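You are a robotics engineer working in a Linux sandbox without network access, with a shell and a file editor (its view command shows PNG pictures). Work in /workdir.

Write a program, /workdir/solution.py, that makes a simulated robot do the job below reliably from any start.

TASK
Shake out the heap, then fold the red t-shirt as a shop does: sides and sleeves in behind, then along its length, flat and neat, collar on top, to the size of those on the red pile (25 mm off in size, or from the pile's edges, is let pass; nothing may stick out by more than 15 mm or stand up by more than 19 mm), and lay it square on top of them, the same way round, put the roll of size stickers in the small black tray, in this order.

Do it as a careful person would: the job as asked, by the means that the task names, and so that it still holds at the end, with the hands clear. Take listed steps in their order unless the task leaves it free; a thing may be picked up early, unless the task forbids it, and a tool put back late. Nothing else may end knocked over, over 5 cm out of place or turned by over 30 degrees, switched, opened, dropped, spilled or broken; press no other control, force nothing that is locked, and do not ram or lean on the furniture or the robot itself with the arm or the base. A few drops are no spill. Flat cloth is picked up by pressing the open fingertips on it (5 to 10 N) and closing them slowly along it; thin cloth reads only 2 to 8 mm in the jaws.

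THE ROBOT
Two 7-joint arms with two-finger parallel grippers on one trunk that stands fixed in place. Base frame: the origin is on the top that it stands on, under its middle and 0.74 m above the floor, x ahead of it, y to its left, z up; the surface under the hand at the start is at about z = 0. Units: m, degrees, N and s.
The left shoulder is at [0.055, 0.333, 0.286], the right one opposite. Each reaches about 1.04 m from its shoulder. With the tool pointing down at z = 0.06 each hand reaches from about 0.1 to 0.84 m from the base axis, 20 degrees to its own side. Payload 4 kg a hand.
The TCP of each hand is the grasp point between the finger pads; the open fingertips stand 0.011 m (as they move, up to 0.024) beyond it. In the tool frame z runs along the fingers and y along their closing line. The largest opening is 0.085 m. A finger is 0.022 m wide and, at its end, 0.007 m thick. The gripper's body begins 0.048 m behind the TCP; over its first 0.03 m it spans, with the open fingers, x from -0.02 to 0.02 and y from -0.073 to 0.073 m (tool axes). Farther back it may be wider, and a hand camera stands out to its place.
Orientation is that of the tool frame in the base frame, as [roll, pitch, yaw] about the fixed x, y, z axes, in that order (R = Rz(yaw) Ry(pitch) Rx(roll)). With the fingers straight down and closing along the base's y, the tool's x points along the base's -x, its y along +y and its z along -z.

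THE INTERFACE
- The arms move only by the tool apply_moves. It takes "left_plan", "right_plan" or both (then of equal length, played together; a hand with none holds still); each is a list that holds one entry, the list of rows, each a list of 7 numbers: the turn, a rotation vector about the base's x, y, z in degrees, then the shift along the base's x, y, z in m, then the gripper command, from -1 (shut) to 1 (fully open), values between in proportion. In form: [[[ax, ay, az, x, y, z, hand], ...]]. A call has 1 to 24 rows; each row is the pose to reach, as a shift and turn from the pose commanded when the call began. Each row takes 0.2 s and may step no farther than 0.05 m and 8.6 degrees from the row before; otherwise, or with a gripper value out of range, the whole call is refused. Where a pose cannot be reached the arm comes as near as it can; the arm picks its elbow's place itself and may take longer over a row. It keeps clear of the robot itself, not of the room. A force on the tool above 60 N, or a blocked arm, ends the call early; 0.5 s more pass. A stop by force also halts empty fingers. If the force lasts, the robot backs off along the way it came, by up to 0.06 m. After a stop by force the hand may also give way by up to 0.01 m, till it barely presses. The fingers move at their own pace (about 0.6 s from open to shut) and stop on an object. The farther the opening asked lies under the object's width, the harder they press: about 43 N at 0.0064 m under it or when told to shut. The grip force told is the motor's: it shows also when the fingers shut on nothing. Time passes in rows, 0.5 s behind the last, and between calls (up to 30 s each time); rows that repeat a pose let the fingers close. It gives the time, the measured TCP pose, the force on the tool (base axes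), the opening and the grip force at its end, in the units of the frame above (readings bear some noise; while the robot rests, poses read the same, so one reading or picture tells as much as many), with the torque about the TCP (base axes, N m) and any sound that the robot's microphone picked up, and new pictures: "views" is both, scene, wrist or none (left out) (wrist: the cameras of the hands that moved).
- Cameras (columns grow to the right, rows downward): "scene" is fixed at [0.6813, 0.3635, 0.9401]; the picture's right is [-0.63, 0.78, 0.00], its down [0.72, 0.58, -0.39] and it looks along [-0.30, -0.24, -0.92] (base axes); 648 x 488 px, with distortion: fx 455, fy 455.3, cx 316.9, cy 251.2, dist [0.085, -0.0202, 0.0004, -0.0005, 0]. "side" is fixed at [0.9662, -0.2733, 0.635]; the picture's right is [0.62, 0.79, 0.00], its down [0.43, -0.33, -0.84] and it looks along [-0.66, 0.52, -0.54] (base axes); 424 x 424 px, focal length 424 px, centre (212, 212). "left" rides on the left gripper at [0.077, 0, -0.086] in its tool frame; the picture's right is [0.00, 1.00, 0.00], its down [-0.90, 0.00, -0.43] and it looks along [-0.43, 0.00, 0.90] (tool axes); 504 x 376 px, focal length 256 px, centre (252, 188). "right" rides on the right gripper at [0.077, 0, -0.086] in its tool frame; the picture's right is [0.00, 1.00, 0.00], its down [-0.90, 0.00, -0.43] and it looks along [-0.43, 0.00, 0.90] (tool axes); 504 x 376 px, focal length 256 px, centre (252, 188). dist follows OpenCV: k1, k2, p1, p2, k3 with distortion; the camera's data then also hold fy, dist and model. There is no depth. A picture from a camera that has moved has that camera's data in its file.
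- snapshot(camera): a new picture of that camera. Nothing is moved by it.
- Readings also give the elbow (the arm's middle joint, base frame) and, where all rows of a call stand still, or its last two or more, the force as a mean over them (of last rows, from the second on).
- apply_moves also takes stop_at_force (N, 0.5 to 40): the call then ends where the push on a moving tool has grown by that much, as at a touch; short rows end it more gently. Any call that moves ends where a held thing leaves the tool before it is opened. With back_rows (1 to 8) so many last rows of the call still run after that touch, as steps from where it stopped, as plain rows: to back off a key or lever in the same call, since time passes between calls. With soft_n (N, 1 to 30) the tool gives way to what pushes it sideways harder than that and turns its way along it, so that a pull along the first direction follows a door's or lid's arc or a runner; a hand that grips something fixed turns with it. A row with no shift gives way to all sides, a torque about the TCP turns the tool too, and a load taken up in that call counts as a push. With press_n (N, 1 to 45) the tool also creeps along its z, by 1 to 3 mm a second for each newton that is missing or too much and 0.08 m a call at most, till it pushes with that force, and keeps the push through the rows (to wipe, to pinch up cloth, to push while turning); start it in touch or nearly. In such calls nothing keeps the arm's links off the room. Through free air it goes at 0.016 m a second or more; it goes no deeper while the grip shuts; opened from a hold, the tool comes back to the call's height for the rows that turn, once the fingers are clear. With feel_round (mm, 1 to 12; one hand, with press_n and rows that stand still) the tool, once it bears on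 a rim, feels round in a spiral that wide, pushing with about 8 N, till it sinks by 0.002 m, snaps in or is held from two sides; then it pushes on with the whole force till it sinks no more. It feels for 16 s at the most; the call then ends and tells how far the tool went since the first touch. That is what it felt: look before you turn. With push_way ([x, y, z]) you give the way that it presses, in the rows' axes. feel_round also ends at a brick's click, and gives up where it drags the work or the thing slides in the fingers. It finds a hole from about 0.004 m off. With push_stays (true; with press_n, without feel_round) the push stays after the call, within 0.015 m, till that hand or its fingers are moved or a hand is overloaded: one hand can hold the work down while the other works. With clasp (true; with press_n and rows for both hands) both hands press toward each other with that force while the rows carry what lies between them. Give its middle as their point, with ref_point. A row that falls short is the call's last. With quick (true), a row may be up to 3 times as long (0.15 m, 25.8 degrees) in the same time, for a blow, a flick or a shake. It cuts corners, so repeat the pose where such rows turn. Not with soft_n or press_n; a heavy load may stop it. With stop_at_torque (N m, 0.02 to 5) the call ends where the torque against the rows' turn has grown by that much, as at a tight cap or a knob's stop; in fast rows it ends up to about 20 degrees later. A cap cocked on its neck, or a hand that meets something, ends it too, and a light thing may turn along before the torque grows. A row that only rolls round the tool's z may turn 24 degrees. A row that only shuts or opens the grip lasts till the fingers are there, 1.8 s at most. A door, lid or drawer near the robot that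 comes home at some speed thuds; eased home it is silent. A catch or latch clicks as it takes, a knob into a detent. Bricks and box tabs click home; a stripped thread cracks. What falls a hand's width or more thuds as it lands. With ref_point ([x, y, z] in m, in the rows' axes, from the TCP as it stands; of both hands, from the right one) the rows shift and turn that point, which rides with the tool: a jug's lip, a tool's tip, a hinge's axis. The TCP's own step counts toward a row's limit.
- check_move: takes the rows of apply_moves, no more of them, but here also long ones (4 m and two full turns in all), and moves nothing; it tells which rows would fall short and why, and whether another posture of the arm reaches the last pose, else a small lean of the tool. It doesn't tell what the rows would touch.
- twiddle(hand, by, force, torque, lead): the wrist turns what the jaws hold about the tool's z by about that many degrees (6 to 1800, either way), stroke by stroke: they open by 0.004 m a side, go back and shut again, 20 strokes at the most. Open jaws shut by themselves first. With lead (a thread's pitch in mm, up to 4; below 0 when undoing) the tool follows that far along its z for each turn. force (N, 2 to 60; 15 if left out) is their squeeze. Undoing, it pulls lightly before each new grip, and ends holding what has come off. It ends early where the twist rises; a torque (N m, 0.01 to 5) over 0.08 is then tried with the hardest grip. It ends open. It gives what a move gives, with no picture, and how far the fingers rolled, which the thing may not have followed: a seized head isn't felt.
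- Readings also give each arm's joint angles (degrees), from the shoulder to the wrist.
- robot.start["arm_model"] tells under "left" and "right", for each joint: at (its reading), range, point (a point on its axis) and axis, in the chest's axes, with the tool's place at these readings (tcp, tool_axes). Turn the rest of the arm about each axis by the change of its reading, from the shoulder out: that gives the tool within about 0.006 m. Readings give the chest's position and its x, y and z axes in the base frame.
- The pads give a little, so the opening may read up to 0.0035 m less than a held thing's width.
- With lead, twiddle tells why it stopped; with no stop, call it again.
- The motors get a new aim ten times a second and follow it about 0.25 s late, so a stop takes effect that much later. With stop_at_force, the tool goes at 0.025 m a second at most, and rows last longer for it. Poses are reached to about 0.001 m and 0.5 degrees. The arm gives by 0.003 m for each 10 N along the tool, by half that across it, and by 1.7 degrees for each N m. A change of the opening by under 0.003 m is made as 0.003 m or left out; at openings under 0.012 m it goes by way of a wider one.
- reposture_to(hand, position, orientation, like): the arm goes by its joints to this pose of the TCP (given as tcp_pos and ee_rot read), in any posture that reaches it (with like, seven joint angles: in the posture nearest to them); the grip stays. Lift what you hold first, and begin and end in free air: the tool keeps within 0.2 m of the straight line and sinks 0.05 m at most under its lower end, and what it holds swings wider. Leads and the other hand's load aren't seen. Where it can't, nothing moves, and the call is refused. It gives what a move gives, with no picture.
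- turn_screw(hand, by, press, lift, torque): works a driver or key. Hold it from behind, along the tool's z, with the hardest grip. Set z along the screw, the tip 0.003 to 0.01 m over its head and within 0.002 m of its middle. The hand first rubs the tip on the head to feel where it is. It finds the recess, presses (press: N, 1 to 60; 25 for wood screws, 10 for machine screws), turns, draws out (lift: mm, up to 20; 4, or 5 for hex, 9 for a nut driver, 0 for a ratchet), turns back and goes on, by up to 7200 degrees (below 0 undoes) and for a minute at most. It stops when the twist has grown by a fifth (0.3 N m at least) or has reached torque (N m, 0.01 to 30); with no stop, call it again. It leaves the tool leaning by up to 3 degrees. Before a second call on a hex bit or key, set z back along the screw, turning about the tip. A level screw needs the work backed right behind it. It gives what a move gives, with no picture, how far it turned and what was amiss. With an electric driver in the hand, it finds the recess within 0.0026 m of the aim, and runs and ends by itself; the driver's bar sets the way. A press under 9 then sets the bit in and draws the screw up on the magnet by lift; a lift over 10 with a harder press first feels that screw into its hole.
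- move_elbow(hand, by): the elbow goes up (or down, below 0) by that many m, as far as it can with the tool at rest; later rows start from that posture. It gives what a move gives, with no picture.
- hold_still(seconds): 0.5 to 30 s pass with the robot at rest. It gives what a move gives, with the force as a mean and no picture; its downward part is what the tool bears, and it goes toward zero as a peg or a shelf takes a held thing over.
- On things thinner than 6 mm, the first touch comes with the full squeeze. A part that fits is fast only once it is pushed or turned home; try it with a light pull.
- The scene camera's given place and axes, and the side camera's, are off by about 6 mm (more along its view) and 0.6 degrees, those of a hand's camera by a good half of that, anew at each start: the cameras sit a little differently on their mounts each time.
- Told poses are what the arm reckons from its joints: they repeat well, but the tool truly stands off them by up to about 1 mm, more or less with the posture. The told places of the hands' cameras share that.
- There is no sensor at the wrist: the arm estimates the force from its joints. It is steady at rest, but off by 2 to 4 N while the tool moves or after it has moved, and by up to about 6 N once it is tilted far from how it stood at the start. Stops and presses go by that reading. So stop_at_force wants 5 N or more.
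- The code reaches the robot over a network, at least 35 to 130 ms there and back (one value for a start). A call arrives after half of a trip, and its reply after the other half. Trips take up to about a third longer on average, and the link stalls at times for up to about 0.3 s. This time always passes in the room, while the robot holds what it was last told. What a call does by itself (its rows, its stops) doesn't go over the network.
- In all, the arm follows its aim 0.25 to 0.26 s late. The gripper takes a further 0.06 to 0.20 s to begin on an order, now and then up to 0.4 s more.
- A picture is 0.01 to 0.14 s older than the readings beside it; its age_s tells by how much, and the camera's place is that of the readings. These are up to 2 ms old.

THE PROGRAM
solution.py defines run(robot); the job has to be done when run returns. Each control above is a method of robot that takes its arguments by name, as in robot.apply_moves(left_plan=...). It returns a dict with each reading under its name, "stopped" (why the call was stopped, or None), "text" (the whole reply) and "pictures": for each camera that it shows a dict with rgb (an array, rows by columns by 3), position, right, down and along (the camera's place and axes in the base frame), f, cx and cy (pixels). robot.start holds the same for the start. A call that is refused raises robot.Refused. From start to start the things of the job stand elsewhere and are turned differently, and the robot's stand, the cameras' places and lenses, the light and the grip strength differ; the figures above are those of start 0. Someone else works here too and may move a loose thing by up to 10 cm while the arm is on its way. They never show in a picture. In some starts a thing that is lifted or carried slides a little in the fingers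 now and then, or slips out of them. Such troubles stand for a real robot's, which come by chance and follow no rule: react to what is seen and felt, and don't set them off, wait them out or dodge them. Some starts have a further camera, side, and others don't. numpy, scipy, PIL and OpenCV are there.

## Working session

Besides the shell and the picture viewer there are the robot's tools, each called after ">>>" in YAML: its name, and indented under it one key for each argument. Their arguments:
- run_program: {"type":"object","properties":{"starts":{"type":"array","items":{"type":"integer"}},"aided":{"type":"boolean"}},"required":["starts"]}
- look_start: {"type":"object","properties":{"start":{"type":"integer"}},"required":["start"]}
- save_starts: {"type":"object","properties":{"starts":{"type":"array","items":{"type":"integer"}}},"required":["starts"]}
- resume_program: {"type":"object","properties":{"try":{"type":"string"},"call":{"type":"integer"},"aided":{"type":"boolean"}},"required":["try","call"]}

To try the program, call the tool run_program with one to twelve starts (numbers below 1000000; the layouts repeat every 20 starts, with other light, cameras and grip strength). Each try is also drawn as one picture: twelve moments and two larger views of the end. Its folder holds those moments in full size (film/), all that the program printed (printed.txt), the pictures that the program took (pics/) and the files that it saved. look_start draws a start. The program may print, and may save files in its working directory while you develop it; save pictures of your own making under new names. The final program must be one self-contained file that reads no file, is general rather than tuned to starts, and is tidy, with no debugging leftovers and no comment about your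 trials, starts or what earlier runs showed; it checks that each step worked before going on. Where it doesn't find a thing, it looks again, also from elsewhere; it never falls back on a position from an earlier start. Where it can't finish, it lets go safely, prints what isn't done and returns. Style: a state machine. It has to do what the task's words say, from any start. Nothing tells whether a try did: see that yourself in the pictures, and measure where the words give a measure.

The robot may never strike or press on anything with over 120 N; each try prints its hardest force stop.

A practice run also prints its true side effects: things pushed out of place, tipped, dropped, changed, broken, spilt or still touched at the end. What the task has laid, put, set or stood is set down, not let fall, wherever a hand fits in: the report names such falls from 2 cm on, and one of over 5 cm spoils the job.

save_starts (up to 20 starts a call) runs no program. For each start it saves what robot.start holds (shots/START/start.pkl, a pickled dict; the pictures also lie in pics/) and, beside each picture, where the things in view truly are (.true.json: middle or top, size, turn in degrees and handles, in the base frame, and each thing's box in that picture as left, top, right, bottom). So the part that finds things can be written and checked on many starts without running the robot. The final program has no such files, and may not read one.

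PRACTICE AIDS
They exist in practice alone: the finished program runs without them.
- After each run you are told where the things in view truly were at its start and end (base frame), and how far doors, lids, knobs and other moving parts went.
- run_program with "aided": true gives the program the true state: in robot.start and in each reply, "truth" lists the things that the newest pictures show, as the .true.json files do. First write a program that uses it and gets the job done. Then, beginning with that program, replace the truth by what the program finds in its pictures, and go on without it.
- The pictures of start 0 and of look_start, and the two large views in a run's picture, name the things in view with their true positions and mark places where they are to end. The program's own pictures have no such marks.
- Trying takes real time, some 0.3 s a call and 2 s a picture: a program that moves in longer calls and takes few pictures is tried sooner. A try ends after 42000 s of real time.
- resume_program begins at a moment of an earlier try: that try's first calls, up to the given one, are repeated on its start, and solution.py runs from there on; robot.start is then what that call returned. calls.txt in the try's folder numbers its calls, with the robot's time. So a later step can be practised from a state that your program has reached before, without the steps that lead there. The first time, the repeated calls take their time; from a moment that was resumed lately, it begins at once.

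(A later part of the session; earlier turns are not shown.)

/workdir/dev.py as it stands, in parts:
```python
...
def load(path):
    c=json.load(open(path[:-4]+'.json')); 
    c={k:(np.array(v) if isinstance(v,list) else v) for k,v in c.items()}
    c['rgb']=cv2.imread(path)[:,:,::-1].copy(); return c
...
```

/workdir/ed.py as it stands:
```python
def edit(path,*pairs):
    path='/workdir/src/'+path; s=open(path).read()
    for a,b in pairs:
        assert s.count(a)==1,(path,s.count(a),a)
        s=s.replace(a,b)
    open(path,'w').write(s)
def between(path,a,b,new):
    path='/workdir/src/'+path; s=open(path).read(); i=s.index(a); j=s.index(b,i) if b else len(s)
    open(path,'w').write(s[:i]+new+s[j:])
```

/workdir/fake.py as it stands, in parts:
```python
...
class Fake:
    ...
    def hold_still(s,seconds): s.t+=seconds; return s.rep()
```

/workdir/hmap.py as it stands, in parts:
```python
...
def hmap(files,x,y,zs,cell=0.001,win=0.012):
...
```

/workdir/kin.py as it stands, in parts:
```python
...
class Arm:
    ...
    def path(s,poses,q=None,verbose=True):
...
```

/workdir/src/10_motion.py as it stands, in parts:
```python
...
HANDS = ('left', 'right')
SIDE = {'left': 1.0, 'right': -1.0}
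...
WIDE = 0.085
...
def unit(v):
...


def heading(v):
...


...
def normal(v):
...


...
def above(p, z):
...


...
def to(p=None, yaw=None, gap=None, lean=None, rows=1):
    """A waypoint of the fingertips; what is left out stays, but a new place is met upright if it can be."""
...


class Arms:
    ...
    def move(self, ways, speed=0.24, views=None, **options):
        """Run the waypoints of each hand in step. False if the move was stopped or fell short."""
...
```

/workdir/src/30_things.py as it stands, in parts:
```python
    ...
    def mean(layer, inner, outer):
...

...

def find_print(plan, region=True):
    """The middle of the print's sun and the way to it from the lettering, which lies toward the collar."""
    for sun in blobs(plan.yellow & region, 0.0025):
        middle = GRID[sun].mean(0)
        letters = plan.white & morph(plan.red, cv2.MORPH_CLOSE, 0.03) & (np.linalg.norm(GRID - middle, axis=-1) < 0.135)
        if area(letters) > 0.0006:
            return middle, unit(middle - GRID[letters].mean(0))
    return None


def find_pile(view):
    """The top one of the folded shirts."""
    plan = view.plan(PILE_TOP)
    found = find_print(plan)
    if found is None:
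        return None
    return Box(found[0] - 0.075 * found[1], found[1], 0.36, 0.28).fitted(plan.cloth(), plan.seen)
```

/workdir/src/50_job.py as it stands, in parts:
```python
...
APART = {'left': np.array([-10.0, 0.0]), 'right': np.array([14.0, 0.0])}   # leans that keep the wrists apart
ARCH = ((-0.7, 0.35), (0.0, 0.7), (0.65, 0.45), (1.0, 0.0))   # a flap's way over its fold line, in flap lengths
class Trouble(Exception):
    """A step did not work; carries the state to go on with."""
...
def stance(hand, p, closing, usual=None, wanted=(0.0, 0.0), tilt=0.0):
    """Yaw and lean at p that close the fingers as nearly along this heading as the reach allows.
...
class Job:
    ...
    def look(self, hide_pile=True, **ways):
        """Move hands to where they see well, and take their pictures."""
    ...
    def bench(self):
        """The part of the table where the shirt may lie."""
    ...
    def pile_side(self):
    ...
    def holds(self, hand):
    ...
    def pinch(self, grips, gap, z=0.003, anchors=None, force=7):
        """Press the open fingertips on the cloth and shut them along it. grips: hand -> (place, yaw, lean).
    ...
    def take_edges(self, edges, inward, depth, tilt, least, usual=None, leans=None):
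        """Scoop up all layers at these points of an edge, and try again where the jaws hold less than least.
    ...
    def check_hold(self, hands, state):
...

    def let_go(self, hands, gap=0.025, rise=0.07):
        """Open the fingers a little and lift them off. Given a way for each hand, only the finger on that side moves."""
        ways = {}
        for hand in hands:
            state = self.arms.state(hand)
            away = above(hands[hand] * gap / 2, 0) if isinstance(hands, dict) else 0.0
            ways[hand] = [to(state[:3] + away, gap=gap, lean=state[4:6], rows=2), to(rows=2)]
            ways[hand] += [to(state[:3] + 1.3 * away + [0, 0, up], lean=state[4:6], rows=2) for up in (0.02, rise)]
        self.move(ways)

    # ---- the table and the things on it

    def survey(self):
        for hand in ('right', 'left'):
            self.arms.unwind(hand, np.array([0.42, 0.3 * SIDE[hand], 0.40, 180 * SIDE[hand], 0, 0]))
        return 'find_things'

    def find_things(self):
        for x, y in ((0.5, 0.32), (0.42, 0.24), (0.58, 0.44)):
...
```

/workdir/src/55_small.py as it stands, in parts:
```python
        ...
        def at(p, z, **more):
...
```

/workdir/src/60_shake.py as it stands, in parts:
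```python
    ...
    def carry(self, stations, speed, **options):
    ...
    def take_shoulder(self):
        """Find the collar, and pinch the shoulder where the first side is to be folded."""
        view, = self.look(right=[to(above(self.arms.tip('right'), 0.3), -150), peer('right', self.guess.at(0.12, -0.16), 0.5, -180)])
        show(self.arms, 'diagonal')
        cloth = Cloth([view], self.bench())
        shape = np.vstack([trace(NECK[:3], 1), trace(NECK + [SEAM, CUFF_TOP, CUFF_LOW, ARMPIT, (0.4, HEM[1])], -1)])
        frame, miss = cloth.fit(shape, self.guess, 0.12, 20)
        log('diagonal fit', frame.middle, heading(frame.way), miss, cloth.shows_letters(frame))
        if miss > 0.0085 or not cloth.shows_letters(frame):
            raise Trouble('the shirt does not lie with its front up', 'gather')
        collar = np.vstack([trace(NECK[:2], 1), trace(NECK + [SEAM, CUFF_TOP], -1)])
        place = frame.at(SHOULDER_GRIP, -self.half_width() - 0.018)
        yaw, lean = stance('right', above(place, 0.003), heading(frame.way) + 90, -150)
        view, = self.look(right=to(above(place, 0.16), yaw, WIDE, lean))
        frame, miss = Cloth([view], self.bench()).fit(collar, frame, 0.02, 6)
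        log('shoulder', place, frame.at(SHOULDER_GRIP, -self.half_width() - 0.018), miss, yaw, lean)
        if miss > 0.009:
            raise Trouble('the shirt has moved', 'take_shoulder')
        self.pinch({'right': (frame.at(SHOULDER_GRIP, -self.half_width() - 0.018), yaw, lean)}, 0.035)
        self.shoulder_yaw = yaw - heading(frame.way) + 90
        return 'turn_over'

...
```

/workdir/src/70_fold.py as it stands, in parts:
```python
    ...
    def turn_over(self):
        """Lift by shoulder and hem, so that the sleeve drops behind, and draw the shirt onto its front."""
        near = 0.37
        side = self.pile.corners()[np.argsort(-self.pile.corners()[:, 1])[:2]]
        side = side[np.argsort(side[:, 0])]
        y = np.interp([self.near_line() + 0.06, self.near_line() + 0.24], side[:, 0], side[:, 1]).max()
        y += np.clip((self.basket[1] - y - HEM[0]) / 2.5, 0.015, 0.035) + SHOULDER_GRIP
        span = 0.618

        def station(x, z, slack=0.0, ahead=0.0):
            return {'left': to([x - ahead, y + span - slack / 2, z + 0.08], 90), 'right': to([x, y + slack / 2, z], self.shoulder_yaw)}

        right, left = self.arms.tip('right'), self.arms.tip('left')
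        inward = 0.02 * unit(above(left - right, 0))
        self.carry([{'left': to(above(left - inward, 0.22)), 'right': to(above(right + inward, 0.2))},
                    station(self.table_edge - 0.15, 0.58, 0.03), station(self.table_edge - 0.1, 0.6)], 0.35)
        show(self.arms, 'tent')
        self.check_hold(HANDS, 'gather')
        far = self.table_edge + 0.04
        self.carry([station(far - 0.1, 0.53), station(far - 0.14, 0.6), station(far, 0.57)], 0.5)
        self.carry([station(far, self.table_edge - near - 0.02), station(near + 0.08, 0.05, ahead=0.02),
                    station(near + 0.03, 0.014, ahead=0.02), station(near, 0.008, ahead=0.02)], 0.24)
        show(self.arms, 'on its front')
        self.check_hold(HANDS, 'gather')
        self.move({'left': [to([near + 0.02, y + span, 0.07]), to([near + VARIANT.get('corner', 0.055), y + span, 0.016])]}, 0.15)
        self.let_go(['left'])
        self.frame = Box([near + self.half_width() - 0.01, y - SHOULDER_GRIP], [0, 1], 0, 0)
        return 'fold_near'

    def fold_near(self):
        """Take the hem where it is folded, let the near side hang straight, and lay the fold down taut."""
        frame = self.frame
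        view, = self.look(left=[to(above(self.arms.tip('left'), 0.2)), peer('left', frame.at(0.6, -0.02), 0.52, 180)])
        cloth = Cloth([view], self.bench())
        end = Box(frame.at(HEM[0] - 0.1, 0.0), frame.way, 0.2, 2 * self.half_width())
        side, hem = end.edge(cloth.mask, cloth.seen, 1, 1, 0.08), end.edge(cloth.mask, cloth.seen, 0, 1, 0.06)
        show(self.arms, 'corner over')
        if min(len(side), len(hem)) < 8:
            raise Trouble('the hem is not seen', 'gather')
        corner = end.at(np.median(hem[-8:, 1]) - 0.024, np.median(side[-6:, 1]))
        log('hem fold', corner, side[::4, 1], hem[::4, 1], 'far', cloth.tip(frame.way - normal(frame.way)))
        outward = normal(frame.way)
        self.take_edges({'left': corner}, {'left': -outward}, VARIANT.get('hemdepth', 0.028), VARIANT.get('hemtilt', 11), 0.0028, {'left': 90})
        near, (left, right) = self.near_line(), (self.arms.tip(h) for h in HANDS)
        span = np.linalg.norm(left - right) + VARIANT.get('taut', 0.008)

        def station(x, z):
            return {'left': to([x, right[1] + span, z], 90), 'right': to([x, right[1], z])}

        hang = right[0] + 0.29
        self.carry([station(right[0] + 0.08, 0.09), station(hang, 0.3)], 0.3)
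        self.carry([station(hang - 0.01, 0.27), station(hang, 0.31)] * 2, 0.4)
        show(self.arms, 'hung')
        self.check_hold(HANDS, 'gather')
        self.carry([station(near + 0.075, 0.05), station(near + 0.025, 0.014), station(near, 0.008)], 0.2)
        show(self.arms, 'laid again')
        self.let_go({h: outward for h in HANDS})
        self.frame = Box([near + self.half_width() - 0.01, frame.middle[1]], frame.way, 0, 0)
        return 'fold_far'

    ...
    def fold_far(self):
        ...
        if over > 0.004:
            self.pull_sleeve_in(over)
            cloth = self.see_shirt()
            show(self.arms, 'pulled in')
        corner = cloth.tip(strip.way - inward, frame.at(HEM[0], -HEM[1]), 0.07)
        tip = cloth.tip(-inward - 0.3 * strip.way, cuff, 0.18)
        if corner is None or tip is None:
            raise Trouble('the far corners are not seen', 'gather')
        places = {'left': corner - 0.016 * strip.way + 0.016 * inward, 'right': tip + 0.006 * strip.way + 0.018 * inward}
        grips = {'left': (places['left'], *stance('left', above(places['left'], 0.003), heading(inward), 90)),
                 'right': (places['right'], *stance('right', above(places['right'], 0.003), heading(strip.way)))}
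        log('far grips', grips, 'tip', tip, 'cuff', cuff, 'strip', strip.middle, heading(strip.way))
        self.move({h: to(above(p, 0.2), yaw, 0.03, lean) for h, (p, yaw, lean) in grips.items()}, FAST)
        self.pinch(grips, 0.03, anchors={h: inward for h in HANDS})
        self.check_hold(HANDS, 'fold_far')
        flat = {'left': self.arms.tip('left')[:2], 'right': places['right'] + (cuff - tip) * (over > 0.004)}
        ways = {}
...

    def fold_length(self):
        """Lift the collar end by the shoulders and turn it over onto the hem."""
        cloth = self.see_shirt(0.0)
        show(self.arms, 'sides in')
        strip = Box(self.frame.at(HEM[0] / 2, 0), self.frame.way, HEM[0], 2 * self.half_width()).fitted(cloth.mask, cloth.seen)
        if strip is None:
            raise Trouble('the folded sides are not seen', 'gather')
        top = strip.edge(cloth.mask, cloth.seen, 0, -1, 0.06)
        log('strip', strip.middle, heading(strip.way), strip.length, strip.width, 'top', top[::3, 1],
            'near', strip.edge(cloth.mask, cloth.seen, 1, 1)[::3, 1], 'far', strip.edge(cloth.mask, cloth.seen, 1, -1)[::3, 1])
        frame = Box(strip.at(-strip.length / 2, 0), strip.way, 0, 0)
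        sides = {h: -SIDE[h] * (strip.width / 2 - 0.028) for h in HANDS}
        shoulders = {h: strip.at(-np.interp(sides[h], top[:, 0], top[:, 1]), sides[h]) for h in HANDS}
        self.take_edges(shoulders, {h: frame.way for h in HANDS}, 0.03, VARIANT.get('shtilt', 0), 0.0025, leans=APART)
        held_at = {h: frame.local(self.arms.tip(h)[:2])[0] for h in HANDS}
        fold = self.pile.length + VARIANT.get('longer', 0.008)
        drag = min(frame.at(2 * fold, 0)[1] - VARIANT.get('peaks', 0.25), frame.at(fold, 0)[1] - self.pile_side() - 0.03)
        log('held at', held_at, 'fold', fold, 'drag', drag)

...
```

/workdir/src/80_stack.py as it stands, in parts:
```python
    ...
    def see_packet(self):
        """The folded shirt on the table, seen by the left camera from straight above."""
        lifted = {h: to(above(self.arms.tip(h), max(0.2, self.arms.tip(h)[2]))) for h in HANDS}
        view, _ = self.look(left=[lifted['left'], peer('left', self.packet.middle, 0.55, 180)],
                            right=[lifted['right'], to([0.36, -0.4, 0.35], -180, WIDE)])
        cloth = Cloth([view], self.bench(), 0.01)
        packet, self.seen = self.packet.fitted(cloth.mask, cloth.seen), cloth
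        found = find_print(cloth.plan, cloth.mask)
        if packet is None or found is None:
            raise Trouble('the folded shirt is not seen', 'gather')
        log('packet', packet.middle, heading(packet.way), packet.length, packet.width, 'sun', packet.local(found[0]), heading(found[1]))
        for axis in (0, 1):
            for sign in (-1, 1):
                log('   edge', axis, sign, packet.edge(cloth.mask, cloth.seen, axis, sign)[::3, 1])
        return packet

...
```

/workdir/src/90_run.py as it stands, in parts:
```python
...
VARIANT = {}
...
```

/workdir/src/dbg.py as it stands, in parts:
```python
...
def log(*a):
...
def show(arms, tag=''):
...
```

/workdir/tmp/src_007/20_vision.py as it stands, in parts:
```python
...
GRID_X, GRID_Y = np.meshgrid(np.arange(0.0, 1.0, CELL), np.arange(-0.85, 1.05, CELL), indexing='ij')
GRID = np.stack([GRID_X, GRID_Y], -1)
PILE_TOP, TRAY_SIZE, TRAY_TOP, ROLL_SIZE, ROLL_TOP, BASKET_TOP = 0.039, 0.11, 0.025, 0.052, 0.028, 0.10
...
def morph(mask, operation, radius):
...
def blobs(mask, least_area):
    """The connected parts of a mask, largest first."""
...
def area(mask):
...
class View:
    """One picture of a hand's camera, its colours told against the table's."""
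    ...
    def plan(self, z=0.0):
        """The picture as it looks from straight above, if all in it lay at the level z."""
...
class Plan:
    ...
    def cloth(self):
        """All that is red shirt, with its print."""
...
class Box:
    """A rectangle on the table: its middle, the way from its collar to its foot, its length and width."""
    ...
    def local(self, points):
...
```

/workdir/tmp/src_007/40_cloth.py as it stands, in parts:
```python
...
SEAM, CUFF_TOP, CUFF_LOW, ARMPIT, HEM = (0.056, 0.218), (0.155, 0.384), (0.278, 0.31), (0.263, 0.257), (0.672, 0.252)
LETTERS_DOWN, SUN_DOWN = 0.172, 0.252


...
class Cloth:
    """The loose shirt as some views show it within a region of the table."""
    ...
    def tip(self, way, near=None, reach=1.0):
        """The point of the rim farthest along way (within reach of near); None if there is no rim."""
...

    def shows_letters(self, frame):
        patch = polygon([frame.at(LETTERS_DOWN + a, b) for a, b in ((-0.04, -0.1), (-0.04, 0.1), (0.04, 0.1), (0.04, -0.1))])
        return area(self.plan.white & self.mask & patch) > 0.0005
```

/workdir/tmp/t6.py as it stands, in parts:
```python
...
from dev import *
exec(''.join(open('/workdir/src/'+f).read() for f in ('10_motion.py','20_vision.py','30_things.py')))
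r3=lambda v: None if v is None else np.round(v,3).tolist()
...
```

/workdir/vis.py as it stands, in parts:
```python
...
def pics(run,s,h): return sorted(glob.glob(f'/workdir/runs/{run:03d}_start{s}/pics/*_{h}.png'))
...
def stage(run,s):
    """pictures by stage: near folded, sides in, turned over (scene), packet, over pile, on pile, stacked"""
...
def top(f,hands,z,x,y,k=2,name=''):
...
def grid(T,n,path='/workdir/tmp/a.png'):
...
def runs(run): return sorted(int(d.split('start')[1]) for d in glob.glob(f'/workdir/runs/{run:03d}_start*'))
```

View /workdir/tmp/a.png

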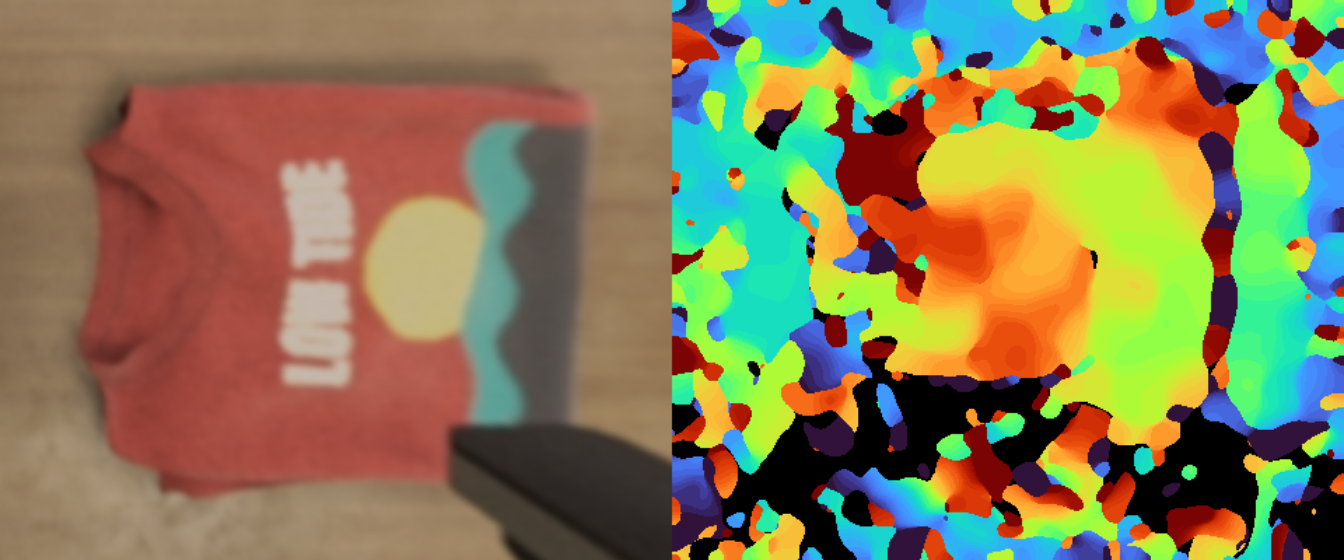

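```bash
cd /workdir
cp solution.py tmp/solution_008.py; cat > solution.py <<'E'
import time
def run(robot):
    t = time.time()
    for _ in range(2):
        robot.hold_still(seconds=6)
    print('from', time.strftime('%H:%M:%S', time.gmtime(t)), 'to', time.strftime('%H:%M:%S', time.gmtime()))
E
```

```text
(no output)
```

>>> run_program:
  starts: [0]
  aided: true

```text
start 0: the program ran to its end; ended at 13 s after 2 calls; force stops 0; side effects: none; picture: runs/009_start0/film.png
truly, at the start (base frame, m): red t-shirt middle [0.494, -0.005, 0.041], its own corners (two of the hem, then the upper outer ends) [[0.399, -0.018, 0.009], [0.502, 0.017, 0.001], [0.408, -0.112, 0.008], [0.419, 0.059, 0.001]], the middle of its top edge [0.6, -0.039, 0.004], 12% lying open; roll of size stickers middle [0.647, 0.333, 0.014], turned 79.0 degrees; band tray top [0.481, 0.351, 0.004], turned 115.0 degrees; small black tray middle [0.481, 0.351, 0.013], turned 115.0 degrees; pink face towel middle [0.41, 0.616, 0.033], its own corners [[0.42, 0.584, 0.007], [0.365, 0.708, 0.027], [0.468, 0.6, 0.007], [0.384, 0.518, 0.043]], 18% lying open; towel basket middle [0.395, 0.62, 0.05], turned 90.0 degrees
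truly, at the end (base frame, m): red t-shirt middle [0.494, -0.005, 0.041], its own corners (two of the hem, then the upper outer ends) [[0.399, -0.018, 0.009], [0.502, 0.017, 0.001], [0.408, -0.112, 0.008], [0.419, 0.059, 0.001]], the middle of its top edge [0.6, -0.039, 0.004], 12% lying open; roll of size stickers middle [0.647, 0.333, 0.014], turned 79.0 degrees; band tray top [0.481, 0.351, 0.004], turned 115.0 degrees; small black tray middle [0.481, 0.351, 0.013], turned 115.0 degrees; pink face towel middle [0.41, 0.616, 0.033], its own corners [[0.42, 0.584, 0.007], [0.365, 0.708, 0.027], [0.468, 0.6, 0.007], [0.384, 0.518, 0.043]], 18% lying open; towel basket middle [0.395, 0.62, 0.05], turned 90.0 degrees
from 07:24:35 to 07:25:02
```

>>> run_program:
  starts: [1]
  aided: true

```text
start 1: the program ran to its end; ended at 13 s after 2 calls; force stops 0; side effects: none; picture: runs/010_start1/film.png
truly, at the start (base frame, m): red t-shirt middle [0.506, 0.065, 0.041], its own corners (two of the hem, then the upper outer ends) [[0.601, 0.078, 0.009], [0.498, 0.043, 0.001], [0.592, 0.172, 0.008], [0.581, 0.001, 0.001]], the middle of its top edge [0.4, 0.099, 0.004], 12% lying open; roll of size stickers middle [0.672, 0.435, 0.014], turned 79.0 degrees; band tray top [0.526, 0.441, 0.004], turned 85.0 degrees; small black tray middle [0.526, 0.441, 0.013], turned 85.0 degrees; pink face towel middle [0.41, 0.716, 0.033], its own corners [[0.42, 0.684, 0.007], [0.365, 0.808, 0.027], [0.468, 0.7, 0.007], [0.384, 0.618, 0.043]], 18% lying open; towel basket middle [0.395, 0.72, 0.05], turned 90.0 degrees
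truly, at the end (base frame, m): red t-shirt middle [0.506, 0.065, 0.041], its own corners (two of the hem, then the upper outer ends) [[0.601, 0.078, 0.009], [0.498, 0.043, 0.001], [0.592, 0.172, 0.008], [0.581, 0.001, 0.001]], the middle of its top edge [0.4, 0.099, 0.004], 12% lying open; roll of size stickers middle [0.672, 0.435, 0.014], turned 79.0 degrees; band tray top [0.526, 0.441, 0.004], turned 85.0 degrees; small black tray middle [0.526, 0.441, 0.013], turned 85.0 degrees; pink face towel middle [0.41, 0.716, 0.033], its own corners [[0.42, 0.684, 0.007], [0.365, 0.808, 0.027], [0.468, 0.7, 0.007], [0.384, 0.618, 0.043]], 18% lying open; towel basket middle [0.395, 0.72, 0.05], turned 90.0 degrees
from 07:25:49 to 07:26:16
```

```bash
cd /workdir && cp tmp/solution_008.py solution.py; for s in 0 1 5 11 12 14 15 18; do echo "$s $(sed -n '/^far grips/,/^== fold_length/p' runs/008_start$s/log.txt | grep -E '^(pinched|far over)' | sed -E 's/t=[0-9.]+ real=[0-9]+//; s/\], \[[-0-9., ]+\], (0\.[0-9]+), -?[0-9]+\)/] \1)/g' | tr '\n' ' ')"; done; cat > tmp/b5.py <<'E'
import sys; sys.path.insert(0,'/workdir')
from vis import *
T=[]
for k in ('near','strip'):
  for s in (0,5,11,12,14,15):
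    f=stage(8,s)[k]; l=load(f)['position']
    T.append(top(f,['left'],0.004,(0.2,0.7),(l[1]-0.17,l[1]+0.13),2.1,str(s)))
grid(T,6)
E
python3 tmp/b5.py
```

```text
0 pinched  ('l', [0.579, 0.42, 0.003] 0.0028) ('r', [0.736, -0.072, 0.003] 0.0032)  far over  ('l', [0.475, 0.421, 0.014] 0.0016) ('r', [0.355, -0.073, 0.012] 0.0032)  
1 pinched  ('l', [0.559, 0.537, 0.002] 0.0013) ('r', [0.726, 0.043, 0.004] 0.0033)  far over  ('l', [0.461, 0.536, 0.013] 0.0013) ('r', [0.344, 0.04, 0.013] 0.0033)  
5 pinched  ('l', [0.579, 0.608, 0.003] 0.0023) ('r', [0.747, 0.104, 0.006] 0.0031)  far over  ('l', [0.485, 0.609, 0.015] 0.0023) ('r', [0.352, 0.1, 0.012] 0.0027)  
11 pinched  ('l', [0.546, 0.386, 0.002] 0.0016) ('r', [0.699, -0.123, 0.002] 0.0044)  far over  ('l', [0.453, 0.386, 0.015] 0.0016) ('r', [0.337, -0.126, 0.012] 0.0028)  
12 pinched  ('l', [0.541, 0.389, 0.002] 0.0044) ('r', [0.631, -0.122, 0.003] 0.0036)  far over  ('l', [0.426, 0.387, 0.015] 0.0044) ('r', [0.318, -0.101, 0.013] 0.0036)  
14 pinched  ('l', [0.58, 0.344, 0.003] 0.0065) ('r', [0.633, -0.162, 0.003] 0.0052)  far over  ('l', [0.421, 0.344, 0.015] 0.006) ('r', [0.316, -0.14, 0.015] 0.0047)  
15 pinched  ('l', [0.556, 0.397, 0.002] 0.0025) ('r', [0.696, -0.101, 0.003] 0.0029)  far over  ('l', [0.428, 0.395, 0.014] 0.0025) ('r', [0.325, -0.111, 0.013] 0.0029)  
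18 pinched  ('l', [0.582, 0.377, 0.003] 0.004) ('r', [0.625, -0.142, 0.003] 0.0052)  far over  ('l', [0.425, 0.378, 0.013] 0.0032) ('r', [0.318, -0.105, 0.014] 0.0044)  
```

View /workdir/tmp/a.png

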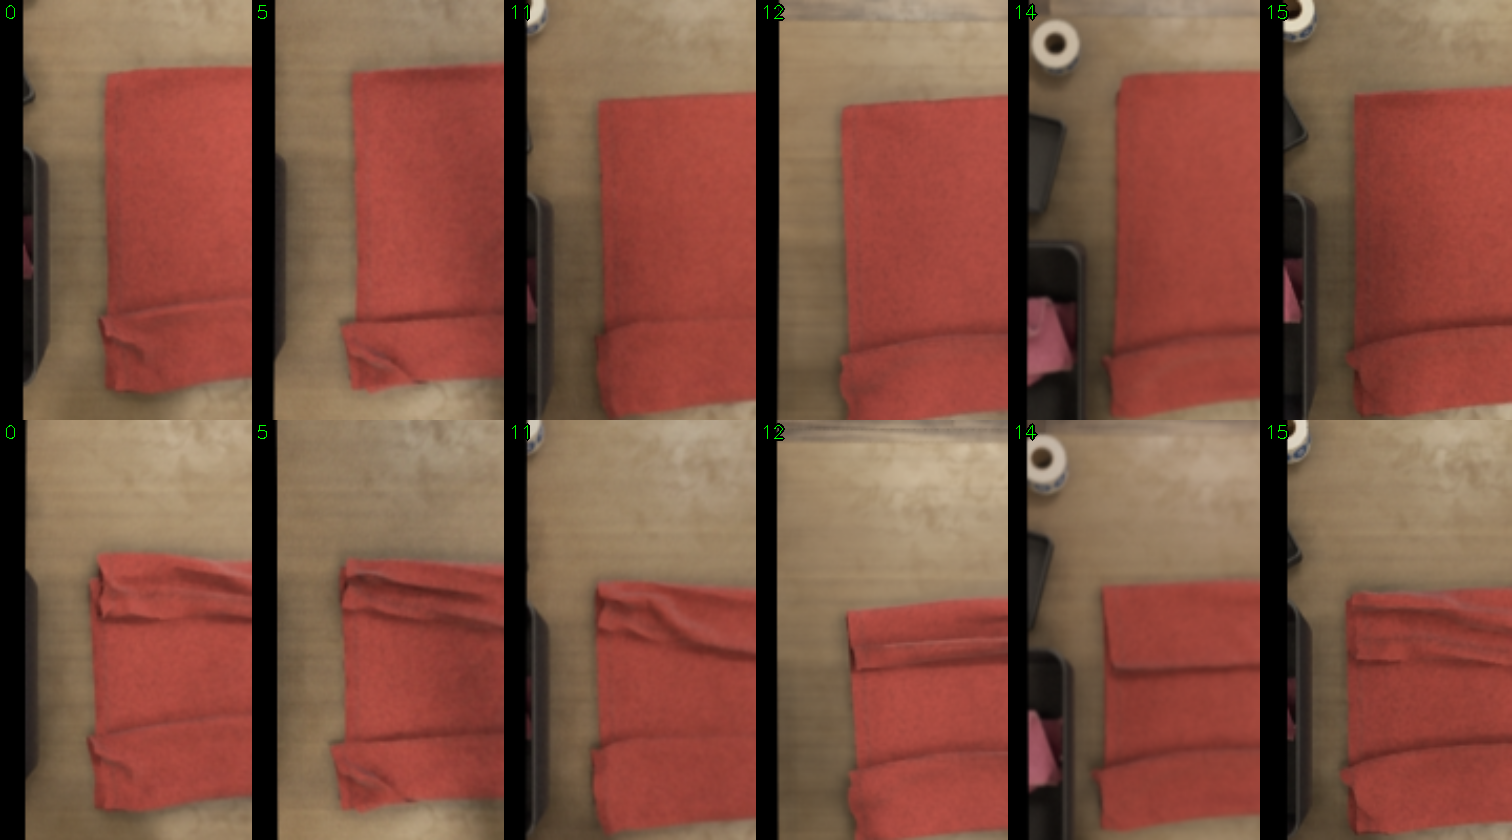

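```bash
cd /workdir && cp -r src tmp/src_008 && cat ed.py && cat > tmp/e1.py <<'E'
import sys; sys.path.insert(0,'/workdir')
from ed import *
between('30_things.py','def find_print','def find_pile','''def find_print(plan):
    """The middle of the print's sun and the way from it to the waves, which lie away from the collar."""
    bright = plan.seen & (plan.colour[..., 1] > 0.9) & ~plan.teal
    for waves in blobs(morph(plan.teal, cv2.MORPH_CLOSE, 0.005), 0.002):
        middle = GRID[waves].mean(0)
        way = np.linalg.eigh(np.cov(GRID[waves].T))[1][:, 0]
        sun = morph(bright & (np.linalg.norm(GRID - middle, axis=-1) < 0.11) & plan.cloth(), cv2.MORPH_OPEN, 0.02)
        if area(sun) > 0.0025:
            sun = GRID[blobs(sun, 0)[0]].mean(0)
            return sun, way * np.sign(way @ (middle - sun))
    return None


''')
edit('80_stack.py',('find_print(cloth.plan, cloth.mask)','find_print(cloth.plan)'))
E
python3 tmp/e1.py; cat > tmp/b6.py <<'E'
import sys; sys.path.insert(0,'/workdir')
from vis import *
old={}; exec(''.join(open(f).read() for f in sorted(glob.glob('/workdir/tmp/src_008/[1-4]*.py'))),old)
for run in (7,8):
  for s in runs(run):
    out=[]
    for f in pics(run,s,'right')[1:3]:
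        v=View(load(f),0.085); a,b=find_print(v.plan(PILE_TOP)),old['find_print'](v.plan(PILE_TOP))
        out.append('None' if a is None else f"{np.round((a[0]-b[0])*1000)} {heading(a[1])-heading(b[1]):.0f}" if b else 'old None')
    p,q=find_pile(v),old['find_pile'](v); f=stage(run,s).get('packet') if run==8 else None
    k=f and find_print(Cloth([View(load(f),0.085)],(GRID_X>0.125)&(GRID_Y>load(f)['position'][1]-0.25),0.01).plan)
    print(run,s,out,p and np.round([*(p.middle-q.middle)*1000,heading(p.way)-heading(q.way),p.length*1000,p.width*1000],1), k and (np.round(k[0],3),round(heading(k[1]))))
E
python3 tmp/b6.py
```

```text
def edit(path,*pairs):
    path='/workdir/src/'+path; s=open(path).read()
    for a,b in pairs:
        assert s.count(a)==1,(path,s.count(a),a)
        s=s.replace(a,b)
    open(path,'w').write(s)
def between(path,a,b,new):
    path='/workdir/src/'+path; s=open(path).read(); i=s.index(a); j=s.index(b,i) if b else len(s)
    open(path,'w').write(s[:i]+new+s[j:])
7 0 ['[2. 0.] 3', '[1. 0.] -1'] [-5.000e-01 -2.000e-01  2.000e-01  3.512e+02  2.750e+02] None
7 1 ['[1. 0.] 2', '[2. 0.] 1'] [ 3.000e-01  0.000e+00 -3.000e-01  3.481e+02  2.710e+02] None
7 3 ['[1. 1.] 3', '[ 1. -0.] -0'] [  0.   -0.    0.6 349.3 274. ] None
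7 4 ['[ 1. -0.] 0', '[1. 0.] 0'] [  0.7   0.5   0.  349.3 274. ] None
7 5 ['[1. 0.] 1', '[1. 1.] 4'] [-2.000e-01 -1.000e-01  2.000e-01  3.541e+02  2.770e+02] None
7 6 ['[1. 1.] 3', '[ 2. -0.] -0'] [ 1.000e-01 -1.000e-01 -1.000e-01  3.533e+02  2.770e+02] None
7 9 ['[2. 1.] 2', '[2. 1.] 2'] [-1.000e-01 -5.000e-01  3.000e-01  3.481e+02  2.710e+02] None
7 11 ['[ 1. -1.] -2', '[ 2. -0.] -2'] [-5.000e-01 -1.000e-01  1.000e-01  3.536e+02  2.760e+02] None
7 12 ['[2. 1.] -0', '[1. 0.] -1'] [0.000e+00 2.000e-01 3.000e-01 3.542e+02 2.770e+02] None
7 14 ['[ 1. -1.] -2', '[ 2. -1.] -2'] [ 3.000e-01  0.000e+00 -5.000e-01  3.536e+02  2.770e+02] None
7 15 ['[ 2. -0.] -3', '[ 2. -0.] -4'] [4.000e-01 2.000e-01 1.000e-01 3.486e+02 2.730e+02] None
7 18 ['[2. 0.] -2', '[2. 0.] -2'] [0.000e+00 1.000e-01 1.000e-01 3.503e+02 2.730e+02] None
8 0 ['[2. 1.] 3', '[1. 0.] -1'] [-5.000e-01  2.000e-01  3.000e-01  3.512e+02  2.750e+02] (array([ 0.386, -0.023]), -89)
8 1 ['[1. 0.] 2', '[2. 0.] 1'] [-1.000e-01 -0.000e+00 -0.000e+00  3.481e+02  2.720e+02] (array([0.367, 0.013]), -86)
8 3 ['[1. 1.] 3', '[ 2. -0.] -0'] [-1.000e-01 -5.000e-01  6.000e-01  3.482e+02  2.740e+02] None
8 4 ['[ 1. -0.] -0', '[1. 0.] 0'] [ 9.000e-01 -1.000e-01  2.000e-01  3.494e+02  2.740e+02] None
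8 5 ['[1. 1.] 2', '[1. 1.] 3'] [-1.000e-01 -4.000e-01 -2.000e-01  3.543e+02  2.770e+02] (array([0.387, 0.05 ]), -85)
8 6 ['[1. 1.] 3', '[ 1. -0.] 0'] [-2.00e-01  5.00e-01 -2.00e-01  3.54e+02  2.78e+02] (array([ 0.388, -0.01 ]), -91)
8 9 ['[2. 1.] 2', '[1. 1.] 2'] [ 1.000e-01 -2.000e-01  4.000e-01  3.462e+02  2.720e+02] (array([0.374, 0.   ]), -95)
8 11 ['[ 1. -1.] -2', '[ 2. -1.] -2'] [-0.000e+00 -4.000e-01  2.000e-01  3.536e+02  2.760e+02] (array([0.353, 0.002]), -87)
8 12 ['[2. 1.] 0', '[2. 0.] -1'] [-4.000e-01  9.000e-01  3.000e-01  3.542e+02  2.760e+02] (array([ 0.34 , -0.003]), -90)
8 14 ['[ 1. -1.] -3', '[ 2. -1.] -2'] [-2.000e-01 -3.000e-01 -2.000e-01  3.527e+02  2.760e+02] (array([0.359, 0.029]), -90)
8 15 ['[ 2. -0.] -3', '[ 2. -0.] -3'] [ 4.000e-01  4.000e-01 -2.000e-01  3.496e+02  2.730e+02] (array([0.361, 0.022]), -83)
8 18 ['[2. 0.] -2', '[2. 0.] -2'] [ 3.000e-01 -7.000e-01  0.000e+00  3.501e+02  2.730e+02] (array([0.376, 0.003]), -88)
```

```bash
cd /workdir && cat > tmp/e2.py <<'E'
import sys; sys.path.insert(0,'/workdir')
from ed import *
between('50_job.py','    def let_go','    # ---- the table and','''    def let_go(self, hands, gap=0.025, rise=0.07, wipe=0.0):
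        """Open the fingers a little and lift them off.

        Given a way for each hand, only the finger on that side moves; then both wipe on that way over the pinched fold.
        """
        ways = {}
        for hand in hands:
            state = self.arms.state(hand)
            way = above(hands[hand], 0) if isinstance(hands, dict) else np.zeros(3)
            steps = [(gap / 2, 0.0), (gap / 2, 0.0)] + [(gap / 2 + wipe, 0.0)] * (wipe > 0)
            steps += [(0.65 * gap + wipe, 0.02), (0.65 * gap + wipe, rise)]
            ways[hand] = [to(state[:3] + on * way + [0, 0, up], gap=gap, lean=state[4:6], rows=2) for on, up in steps]
        self.move(ways)

    def pat(self, places, floor=0.0):
        """Press the cloth flat where it was pinched."""
        self.move({h: [to(above(p, floor + 0.05), gap=0.016), to(above(p, floor + 0.012), rows=2)] for h, p in places.items()})
        self.move({h: to(rows=4) for h in places}, press_n=5)
        show(self.arms, 'patting')
        self.move({h: to(above(p, floor + 0.06), rows=2) for h, p in places.items()})
        show(self.arms, 'patted')

''')
edit('60_shake.py',("if miss > 0.0085 or not cloth.shows_letters(frame):\n            raise Trouble('the shirt does not lie with its front up', 'gather')",
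 "if miss > 0.0085:\n            raise Trouble('the shirt does not lie spread out', 'gather')"),
 (", miss, cloth.shows_letters(frame))",", miss)"))
between('40_cloth.py','    def shows_letters',None,'''    def shows_print(self):
        return area(self.plan.teal & self.mask) > 0.001
''')
edit('40_cloth.py',("LETTERS_DOWN, SUN_DOWN = 0.172, 0.252\n",""))
edit('70_fold.py',("""        if min(len(side), len(hem)) < 8:
            raise Trouble('the hem is not seen', 'gather')
        corner = end.at(np.median(hem[-8:, 1]) - 0.024,""","""        if min(len(side), len(hem)) < 8 or cloth.shows_print():
            raise Trouble('the shirt does not lie on its front', 'gather')
        corner = end.at(np.median(hem[-8:, 1]) - VARIANT.get('fromhem', 0.024),"""),
 ("VARIANT.get('hemdepth', 0.028), VARIANT.get('hemtilt', 11), 0.0028,","VARIANT.get('hemdepth', 0.04), VARIANT.get('hemtilt', 7), 0.003,"),
 ("VARIANT.get('corner', 0.055)","VARIANT.get('corner', 0.05)"),("VARIANT.get('taut', 0.008)","VARIANT.get('taut', 0.016)"),
 ("""        self.let_go({h: outward for h in HANDS})
""","""        marks = {h: self.arms.tip(h)[:2] + 0.006 * outward for h in HANDS}
        self.let_go({h: outward for h in HANDS})
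        show(self.arms, 'let go')
        if VARIANT.get('pat'):
            self.pat(marks)
"""))
between('70_fold.py',"        places = {'left': corner - 0.016","    def fold_length",'''        aim = {'left': (corner - 0.02 * strip.way, heading(inward), 90), 'right': (tip, heading(strip.way), None)}
        aim = {h: (p, *stance(h, above(p, 0.003), closing, usual)) for h, (p, closing, usual) in aim.items()}
        views = self.look(**{h: to(above(p, 0.15), yaw, WIDE, lean) for h, (p, yaw, lean) in aim.items()})
        again = Cloth(views[1:], self.bench()).tip(-inward - 0.3 * strip.way, tip, 0.04)
        side = Box(corner - 0.05 * strip.way, strip.way, 0.1, 0.0)
        cloth = Cloth(views[:1], self.bench())
        edge = side.edge(cloth.mask, cloth.seen, 1, -1, 0.03)
        if again is None or len(edge) < 8:
            raise Trouble('the far corners have moved', 'fold_far')
        place = again + 0.003 * strip.way + VARIANT.get('cuff', 0.018) * inward
        log('far grips', 'tip', tip, again, 'cuff', cuff, 'corner', corner, edge[::4, 1], 'strip', strip.middle, heading(strip.way))
        self.take_edges({'left': side.at(0.032, -np.median(edge[-8:, 1]))}, {'left': inward}, VARIANT.get('fardepth', 0.024), 6, 0.0028, {'left': 90})
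        self.pinch({'right': (place, *aim['right'][1:])}, 0.03)
        self.check_hold(HANDS, 'fold_far')
        flat = {'left': self.arms.tip('left')[:2], 'right': place + (cuff - again) * (over > 0.004)}
        ways = {}
        for hand, taken_up in (('left', 0.004), ('right', VARIANT.get('taken', 0.055))):
            down, across = strip.local(flat[hand])
            flap = -half - across - taken_up
            ways[hand] = [to(above(strip.at(down, share * flap - half), 0.018 + up * flap)) for share, up in ARCH]
        self.move(ways, 0.2)
        show(self.arms, 'far over')
        held, marks = [self.holds(h) for h in HANDS], {h: self.arms.tip(h)[:2] for h in HANDS}
        self.let_go({h: inward for h in HANDS}, wipe=VARIANT.get('farwipe', 0.0))
        show(self.arms, 'let go')
        if not all(held):
            raise Trouble('the far side slipped from the fingers', 'fold_far')
        if VARIANT.get('sweep'):
            z = VARIANT['sweep']
            self.move({'right': [to(above(marks['right'] + on * inward, z + up), gap=0.016, rows=2)
                                 for on, up in ((-0.06, 0.04), (-0.06, 0.0), (0.035, 0.0), (0.05, 0.05))]}, 0.15)
            show(self.arms, 'swept')
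        if VARIANT.get('pat'):
            self.pat({'left': marks['left'] - 0.02 * inward, 'right': marks['right']})
        self.frame = strip
        return 'fold_length'

''')
between('70_fold.py',"        frame = Box(strip.at(-strip.length / 2, 0)",None,'''        scan(self, {h: strip.at(0.17 * SIDE[h], 0) for h in HANDS}, 'strip')
        near, far = (strip.edge(cloth.mask, cloth.seen, 1, sign) for sign in (1, -1))
        neck, hem = (strip.at(sign * strip.length / 2, np.mean(near[part, 1] - far[part, 1].mean()) / 2)
                     for sign, part in ((-1, slice(0, 4)), (1, slice(-4, None))))
        frame = Box(neck, unit(hem - neck), 0, 0)
        corner = cloth.tip(strip.way - normal(strip.way))
        sides = {h: strip.local(neck)[1] - SIDE[h] * (strip.width / 2 - VARIANT.get('shin', 0.026)) for h in HANDS}
        shoulders = {h: strip.at(-np.interp(sides[h], top[:, 0], top[:, 1]), sides[h]) for h in HANDS}
        self.take_edges(shoulders, {h: frame.way for h in HANDS}, VARIANT.get('shdepth', 0.036), VARIANT.get('shtilt', 4), 0.002, leans=APART)
        held_at = {h: frame.local(self.arms.tip(h)[:2]) for h in HANDS}
        fold = self.pile.length + VARIANT.get('longer', 0.016)
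        drag = min(frame.at(2 * fold, 0)[1] - 0.26, frame.at(fold, 0)[1] - self.pile_side() - 0.03)
        log('held at', held_at, 'fold', fold, 'drag', drag, 'neck', neck, 'hem', hem)

        def station(crease, share, z):
            apart = np.clip(0.33 - share / 1.5, 0, 1)
            return {h: to(above(crease.at(share * (fold - held_at[h][0]), held_at[h][1]), z), lean=apart * APART[h]) for h in HANDS}

        crease = Box(frame.at(fold - drag, 0), frame.way, 0, 0)
        self.carry([station(Box(frame.at(fold - moved, 0), frame.way, 0, 0), -1, 0.07) for moved in (0, drag + 0.03)], 0.2)
        show(self.arms, 'dragged')
        self.check_hold(HANDS, 'fold_length')
        self.carry([station(crease, -0.75, 0.13), station(crease, 0.0, 0.17), station(crease, 0.4, 0.14), {h: to() for h in HANDS}], 0.22, views='wrist')
        moved = Cloth(self.views(['left']), self.bench(), 0.008).tip(strip.way - normal(strip.way), corner - drag * frame.way, 0.07)
        log('hem corner', corner - drag * frame.way, moved)
        if moved is not None:
            hem = hem + moved - corner
            way = unit(hem - frame.at(-drag, 0))
            crease = Box(hem - (HEM[0] - fold) * way, way, 0, 0)
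        self.carry([station(crease, 0.7, 0.09), station(crease, 1.0, 0.018)], 0.2, views='both')
        show(self.arms, 'turned over')
        held, marks = [self.holds(h) for h in HANDS], {h: self.arms.tip(h)[:2] for h in HANDS}
        self.let_go({h: crease.way for h in HANDS}, 0.03, wipe=VARIANT.get('shwipe', 0.0))
        show(self.arms, 'let go')
        if not all(held):
            raise Trouble('the collar end slipped from the fingers', 'gather')
        if VARIANT.get('pat'):
            self.pat(marks)
        self.packet = Box(crease.at(fold / 2 - 0.008, 0), -crease.way, fold - 0.01, strip.width)
        return 'stack'
''')
E
python3 tmp/e2.py; cat mk.sh; cat mock.py | head -90
```

```text
#!/bin/bash
cd /workdir; ./build.sh; cd tmp; python ../mock.py 14 12 15 3 > m1.txt 2>&1 & cd /workdir/tmp/b; python ../../mock.py 5 9 4 0 > ../m2.txt 2>&1; wait; cat ../m1.txt ../m2.txt | sed -E 's/survey 0; find_things 2; clear_roll 4; //; s/array//g; s/\{.roll.*//' | tr '\n' ' ' | sed 's/start /\nstart /g'; echo
"""Kinematic robot + cartoon pictures: the shirt is drawn where the program expects it."""
import sys,warnings; sys.path.insert(0,'/workdir'); warnings.simplefilter('ignore')
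from fake import *
import cv2, solution as P
from solution import along,normal,Box,above
OFF={0:(0,0),3:(0,0),1:(0,.1),9:(0,.1),4:(-.1,-.1),14:(-.1,-.1),5:(0,.2),11:(-.05,-.05),15:(-.05,-.05),12:(-.1,0),18:(-.1,0),6:(0,0)}
PILE={0:(.486,-.401,0),1:(.536,-.311,-3),3:(.481,-.4,11),4:(.342,-.465,4),5:(.521,-.22,2),6:(.468,-.411,-10),9:(.539,-.297,15),11:(.385,-.465,-5),12:(.409,-.453,2),14:(.366,-.446,-2),15:(.384,-.437,4),18:(.353,-.446,5)}
RED=(175,55,55); circ=lambda c,r:[np.array(c)+r*along(a) for a in range(0,360,15)]
def sym(h): return h+[(d,-e) for d,e in h[::-1]]
def shirt(f,half,z,front):
    out=[([f.at(*p) for p in half],z,RED)]
    if front:
        R=lambda a,b,w:[f.at(d,e) for d,e in((a,-w),(a,w),(b,w),(b,-w))]
        out+=[(R(.155,.19,.08),z,(235,235,235)),(circ(f.at(.252,0),.048),z,(240,215,60)),(R(.29,.315,.105),z,(60,160,170)),(R(.315,.35,.105),z,(70,70,82))]
    return out
class Mock(Fake):
    def __init__(s,n):
        super().__init__(n); T={t['name']:t for t in s.truth}; s.o=np.array(OFF[n]); s.n=n; s.att=None
        s.obj={'roll':np.array(T['roll of size stickers']['centre'][:2]),'tray':np.array(T['small black tray']['centre'][:2])}; s.ty=T['small black tray']['yaw']; s.heap=np.array(T['red t-shirt']['centre'][:2]); s.tip=np.array(T['red t-shirt']['own_corners'][2][:2])
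    def scene(s):
        F={}; f=sys._getframe()
        while f: F.setdefault(f.f_code.co_name,f.f_locals); f=f.f_back
        x,y,a=PILE[s.n]; w=along(a); L=[]; job=F['run'].get('job')
        short=lambda d:sym(P.NECK+[(.03,.138),(d,.138)]); full=P.NECK+[P.SEAM,P.CUFF_TOP,P.CUFF_LOW,P.ARMPIT,P.HEM]
        if {'fold_near','fold_far'}&set(F) and not 'over' in F.get('fold_far',{}): s.fr=job.frame
        if 'shake' in F:
            if 'end' in F['shake']: t=F['shake']['top'][:2]; L+=[([t,t+[.06,-.12],t+[.03,-.4],t+[-.08,-.4],t+[-.06,-.1]],0,RED)]
        elif 'take_shoulder' in F: L+=shirt(job.guess,sym(full)[:11]+[(P.HEM[0],-P.HEM[1])][:0] if 0 else [p for p in sym(full) if p not in(P.HEM,P.ARMPIT,P.CUFF_LOW)],0,1)
        elif 'fold_near' in F or 'fold_far' in F:
            if hasattr(s,'fr'): L+=shirt(s.fr,short(.672)[:6]+sym(full)[9:],0,0)
        elif 'fold_length' in F: L+=shirt(s.fr,short(.672),0,0)
        elif 'stack' in F: L+=shirt(Box(job.packet.at(-.18,0),job.packet.way,0,0),short(.36),.01,1)
        elif not({'inspect','return_tray','stow_roll','spread'}&set(F)): d=P.unit(s.tip-s.heap); L+=[(circ(s.heap,.1),0,RED),([s.tip,s.heap+.06*normal(d),s.heap-.06*normal(d)],0,RED)]
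        L+=shirt(Box(np.array([x,y])-.176*w,w,0,0),short(.352),.039,1)
        L+=[(Box(s.obj['tray'],along(s.ty),.11,.11).corners(),.022,(45,45,48)),(circ(s.obj['roll'],.026),.028,(240,240,240)),(circ(s.obj['roll'],.012),.028,(50,40,30))]
        return L+[(Box(s.o+[.395,.62],along(0),.22,.24).corners(),.1,(35,35,38))]
    def picture(s,h):
        x,R,_,_=s.arm[h].fk(s.q[h]); o=x+R@[.077,0,-.086]; A=np.array([[0,1,0],[-.9024,0,-.431],[-.431,0,.9024]])@R.T
        v,u=np.indices((376,504)); d=np.dstack([(u-252)/256,(v-188)/256,u*0+1])@A; G=o+d*(-o[2]/np.minimum(d[...,2:],-1e-3))
        im=np.where((G[...,:1]<.78+s.o[0]),(160,130,95),(100,90,80)).astype(np.uint8).copy()
        for pts,z,c in s.scene():
            pts=np.array(pts); pts=np.vstack([np.linspace(a,b,8) for a,b in zip(pts,np.roll(pts,-1,0))]); q=(np.c_[pts,np.full(len(pts),z)]-o)@A.T; q=q[q[:,2]>.02]
            if len(q)>2: cv2.fillPoly(im,[np.round((q[:,:2]/q[:,2:]*256+[252,188])*8).astype(np.int32)],c,cv2.LINE_AA,3)
        return dict(rgb=im,position=o,right=A[0],down=A[1],along=A[2],f=256,cx=252,cy=188)
    def rep(s):
        d=super().rep()
        for h,a in s.arm.items(): d[h+'_elbow']=a.fk(s.q[h])[2][3].tolist()
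        d['left_gripper_force']=20; d['truth']=[]; d['pictures']={}
        return d
    def apply_moves(s,views=None,**kw):
        tcp=lambda:s.arm['left'].fk(s.q['left'])[0]; a=tcp(); s.t+=5*('press_n' in kw); d=super().apply_moves(**kw); b=tcp()
        if s.att and s.w['left']>(.055 if s.att=='roll' else .01): s.att=None
        elif s.att: s.obj[s.att]=s.obj[s.att]+(b-a)[:2]
        elif b[2]<.04 and 'press_n' not in kw:
            if .04<s.w['left']<.05 and np.linalg.norm(b[:2]-s.obj['roll'])<.02: s.att='roll'
            elif s.w['left']<.005 and np.linalg.norm(b[:2]-s.obj['tray'])<.07: s.att='tray'
        if views: d['pictures']={h:s.picture(h) for h in s.arm if views=='both' or kw.get(h+'_plan')}; s.last=d['pictures']
        return d
if __name__=='__main__':
    import builtins
    for n in map(int,sys.argv[1:]):
        m=Mock(n); print('start',n); P.VARIANT.clear()
        P.log=lambda *a,o=P.log:(o(*a),a[0]=='==' and print(a[1],m.ncall,end='; '))
        P.run(m); print('\ntime',round(m.t),'calls',m.ncall,{k:np.round(v,3) for k,v in m.obj.items()}); P.log=P.log.__kwdefaults__['o']
        for h,p in m.last.items(): cv2.imwrite(f'/workdir/tmp/mock_{h}.png',p['rgb'][:,:,::-1])
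```

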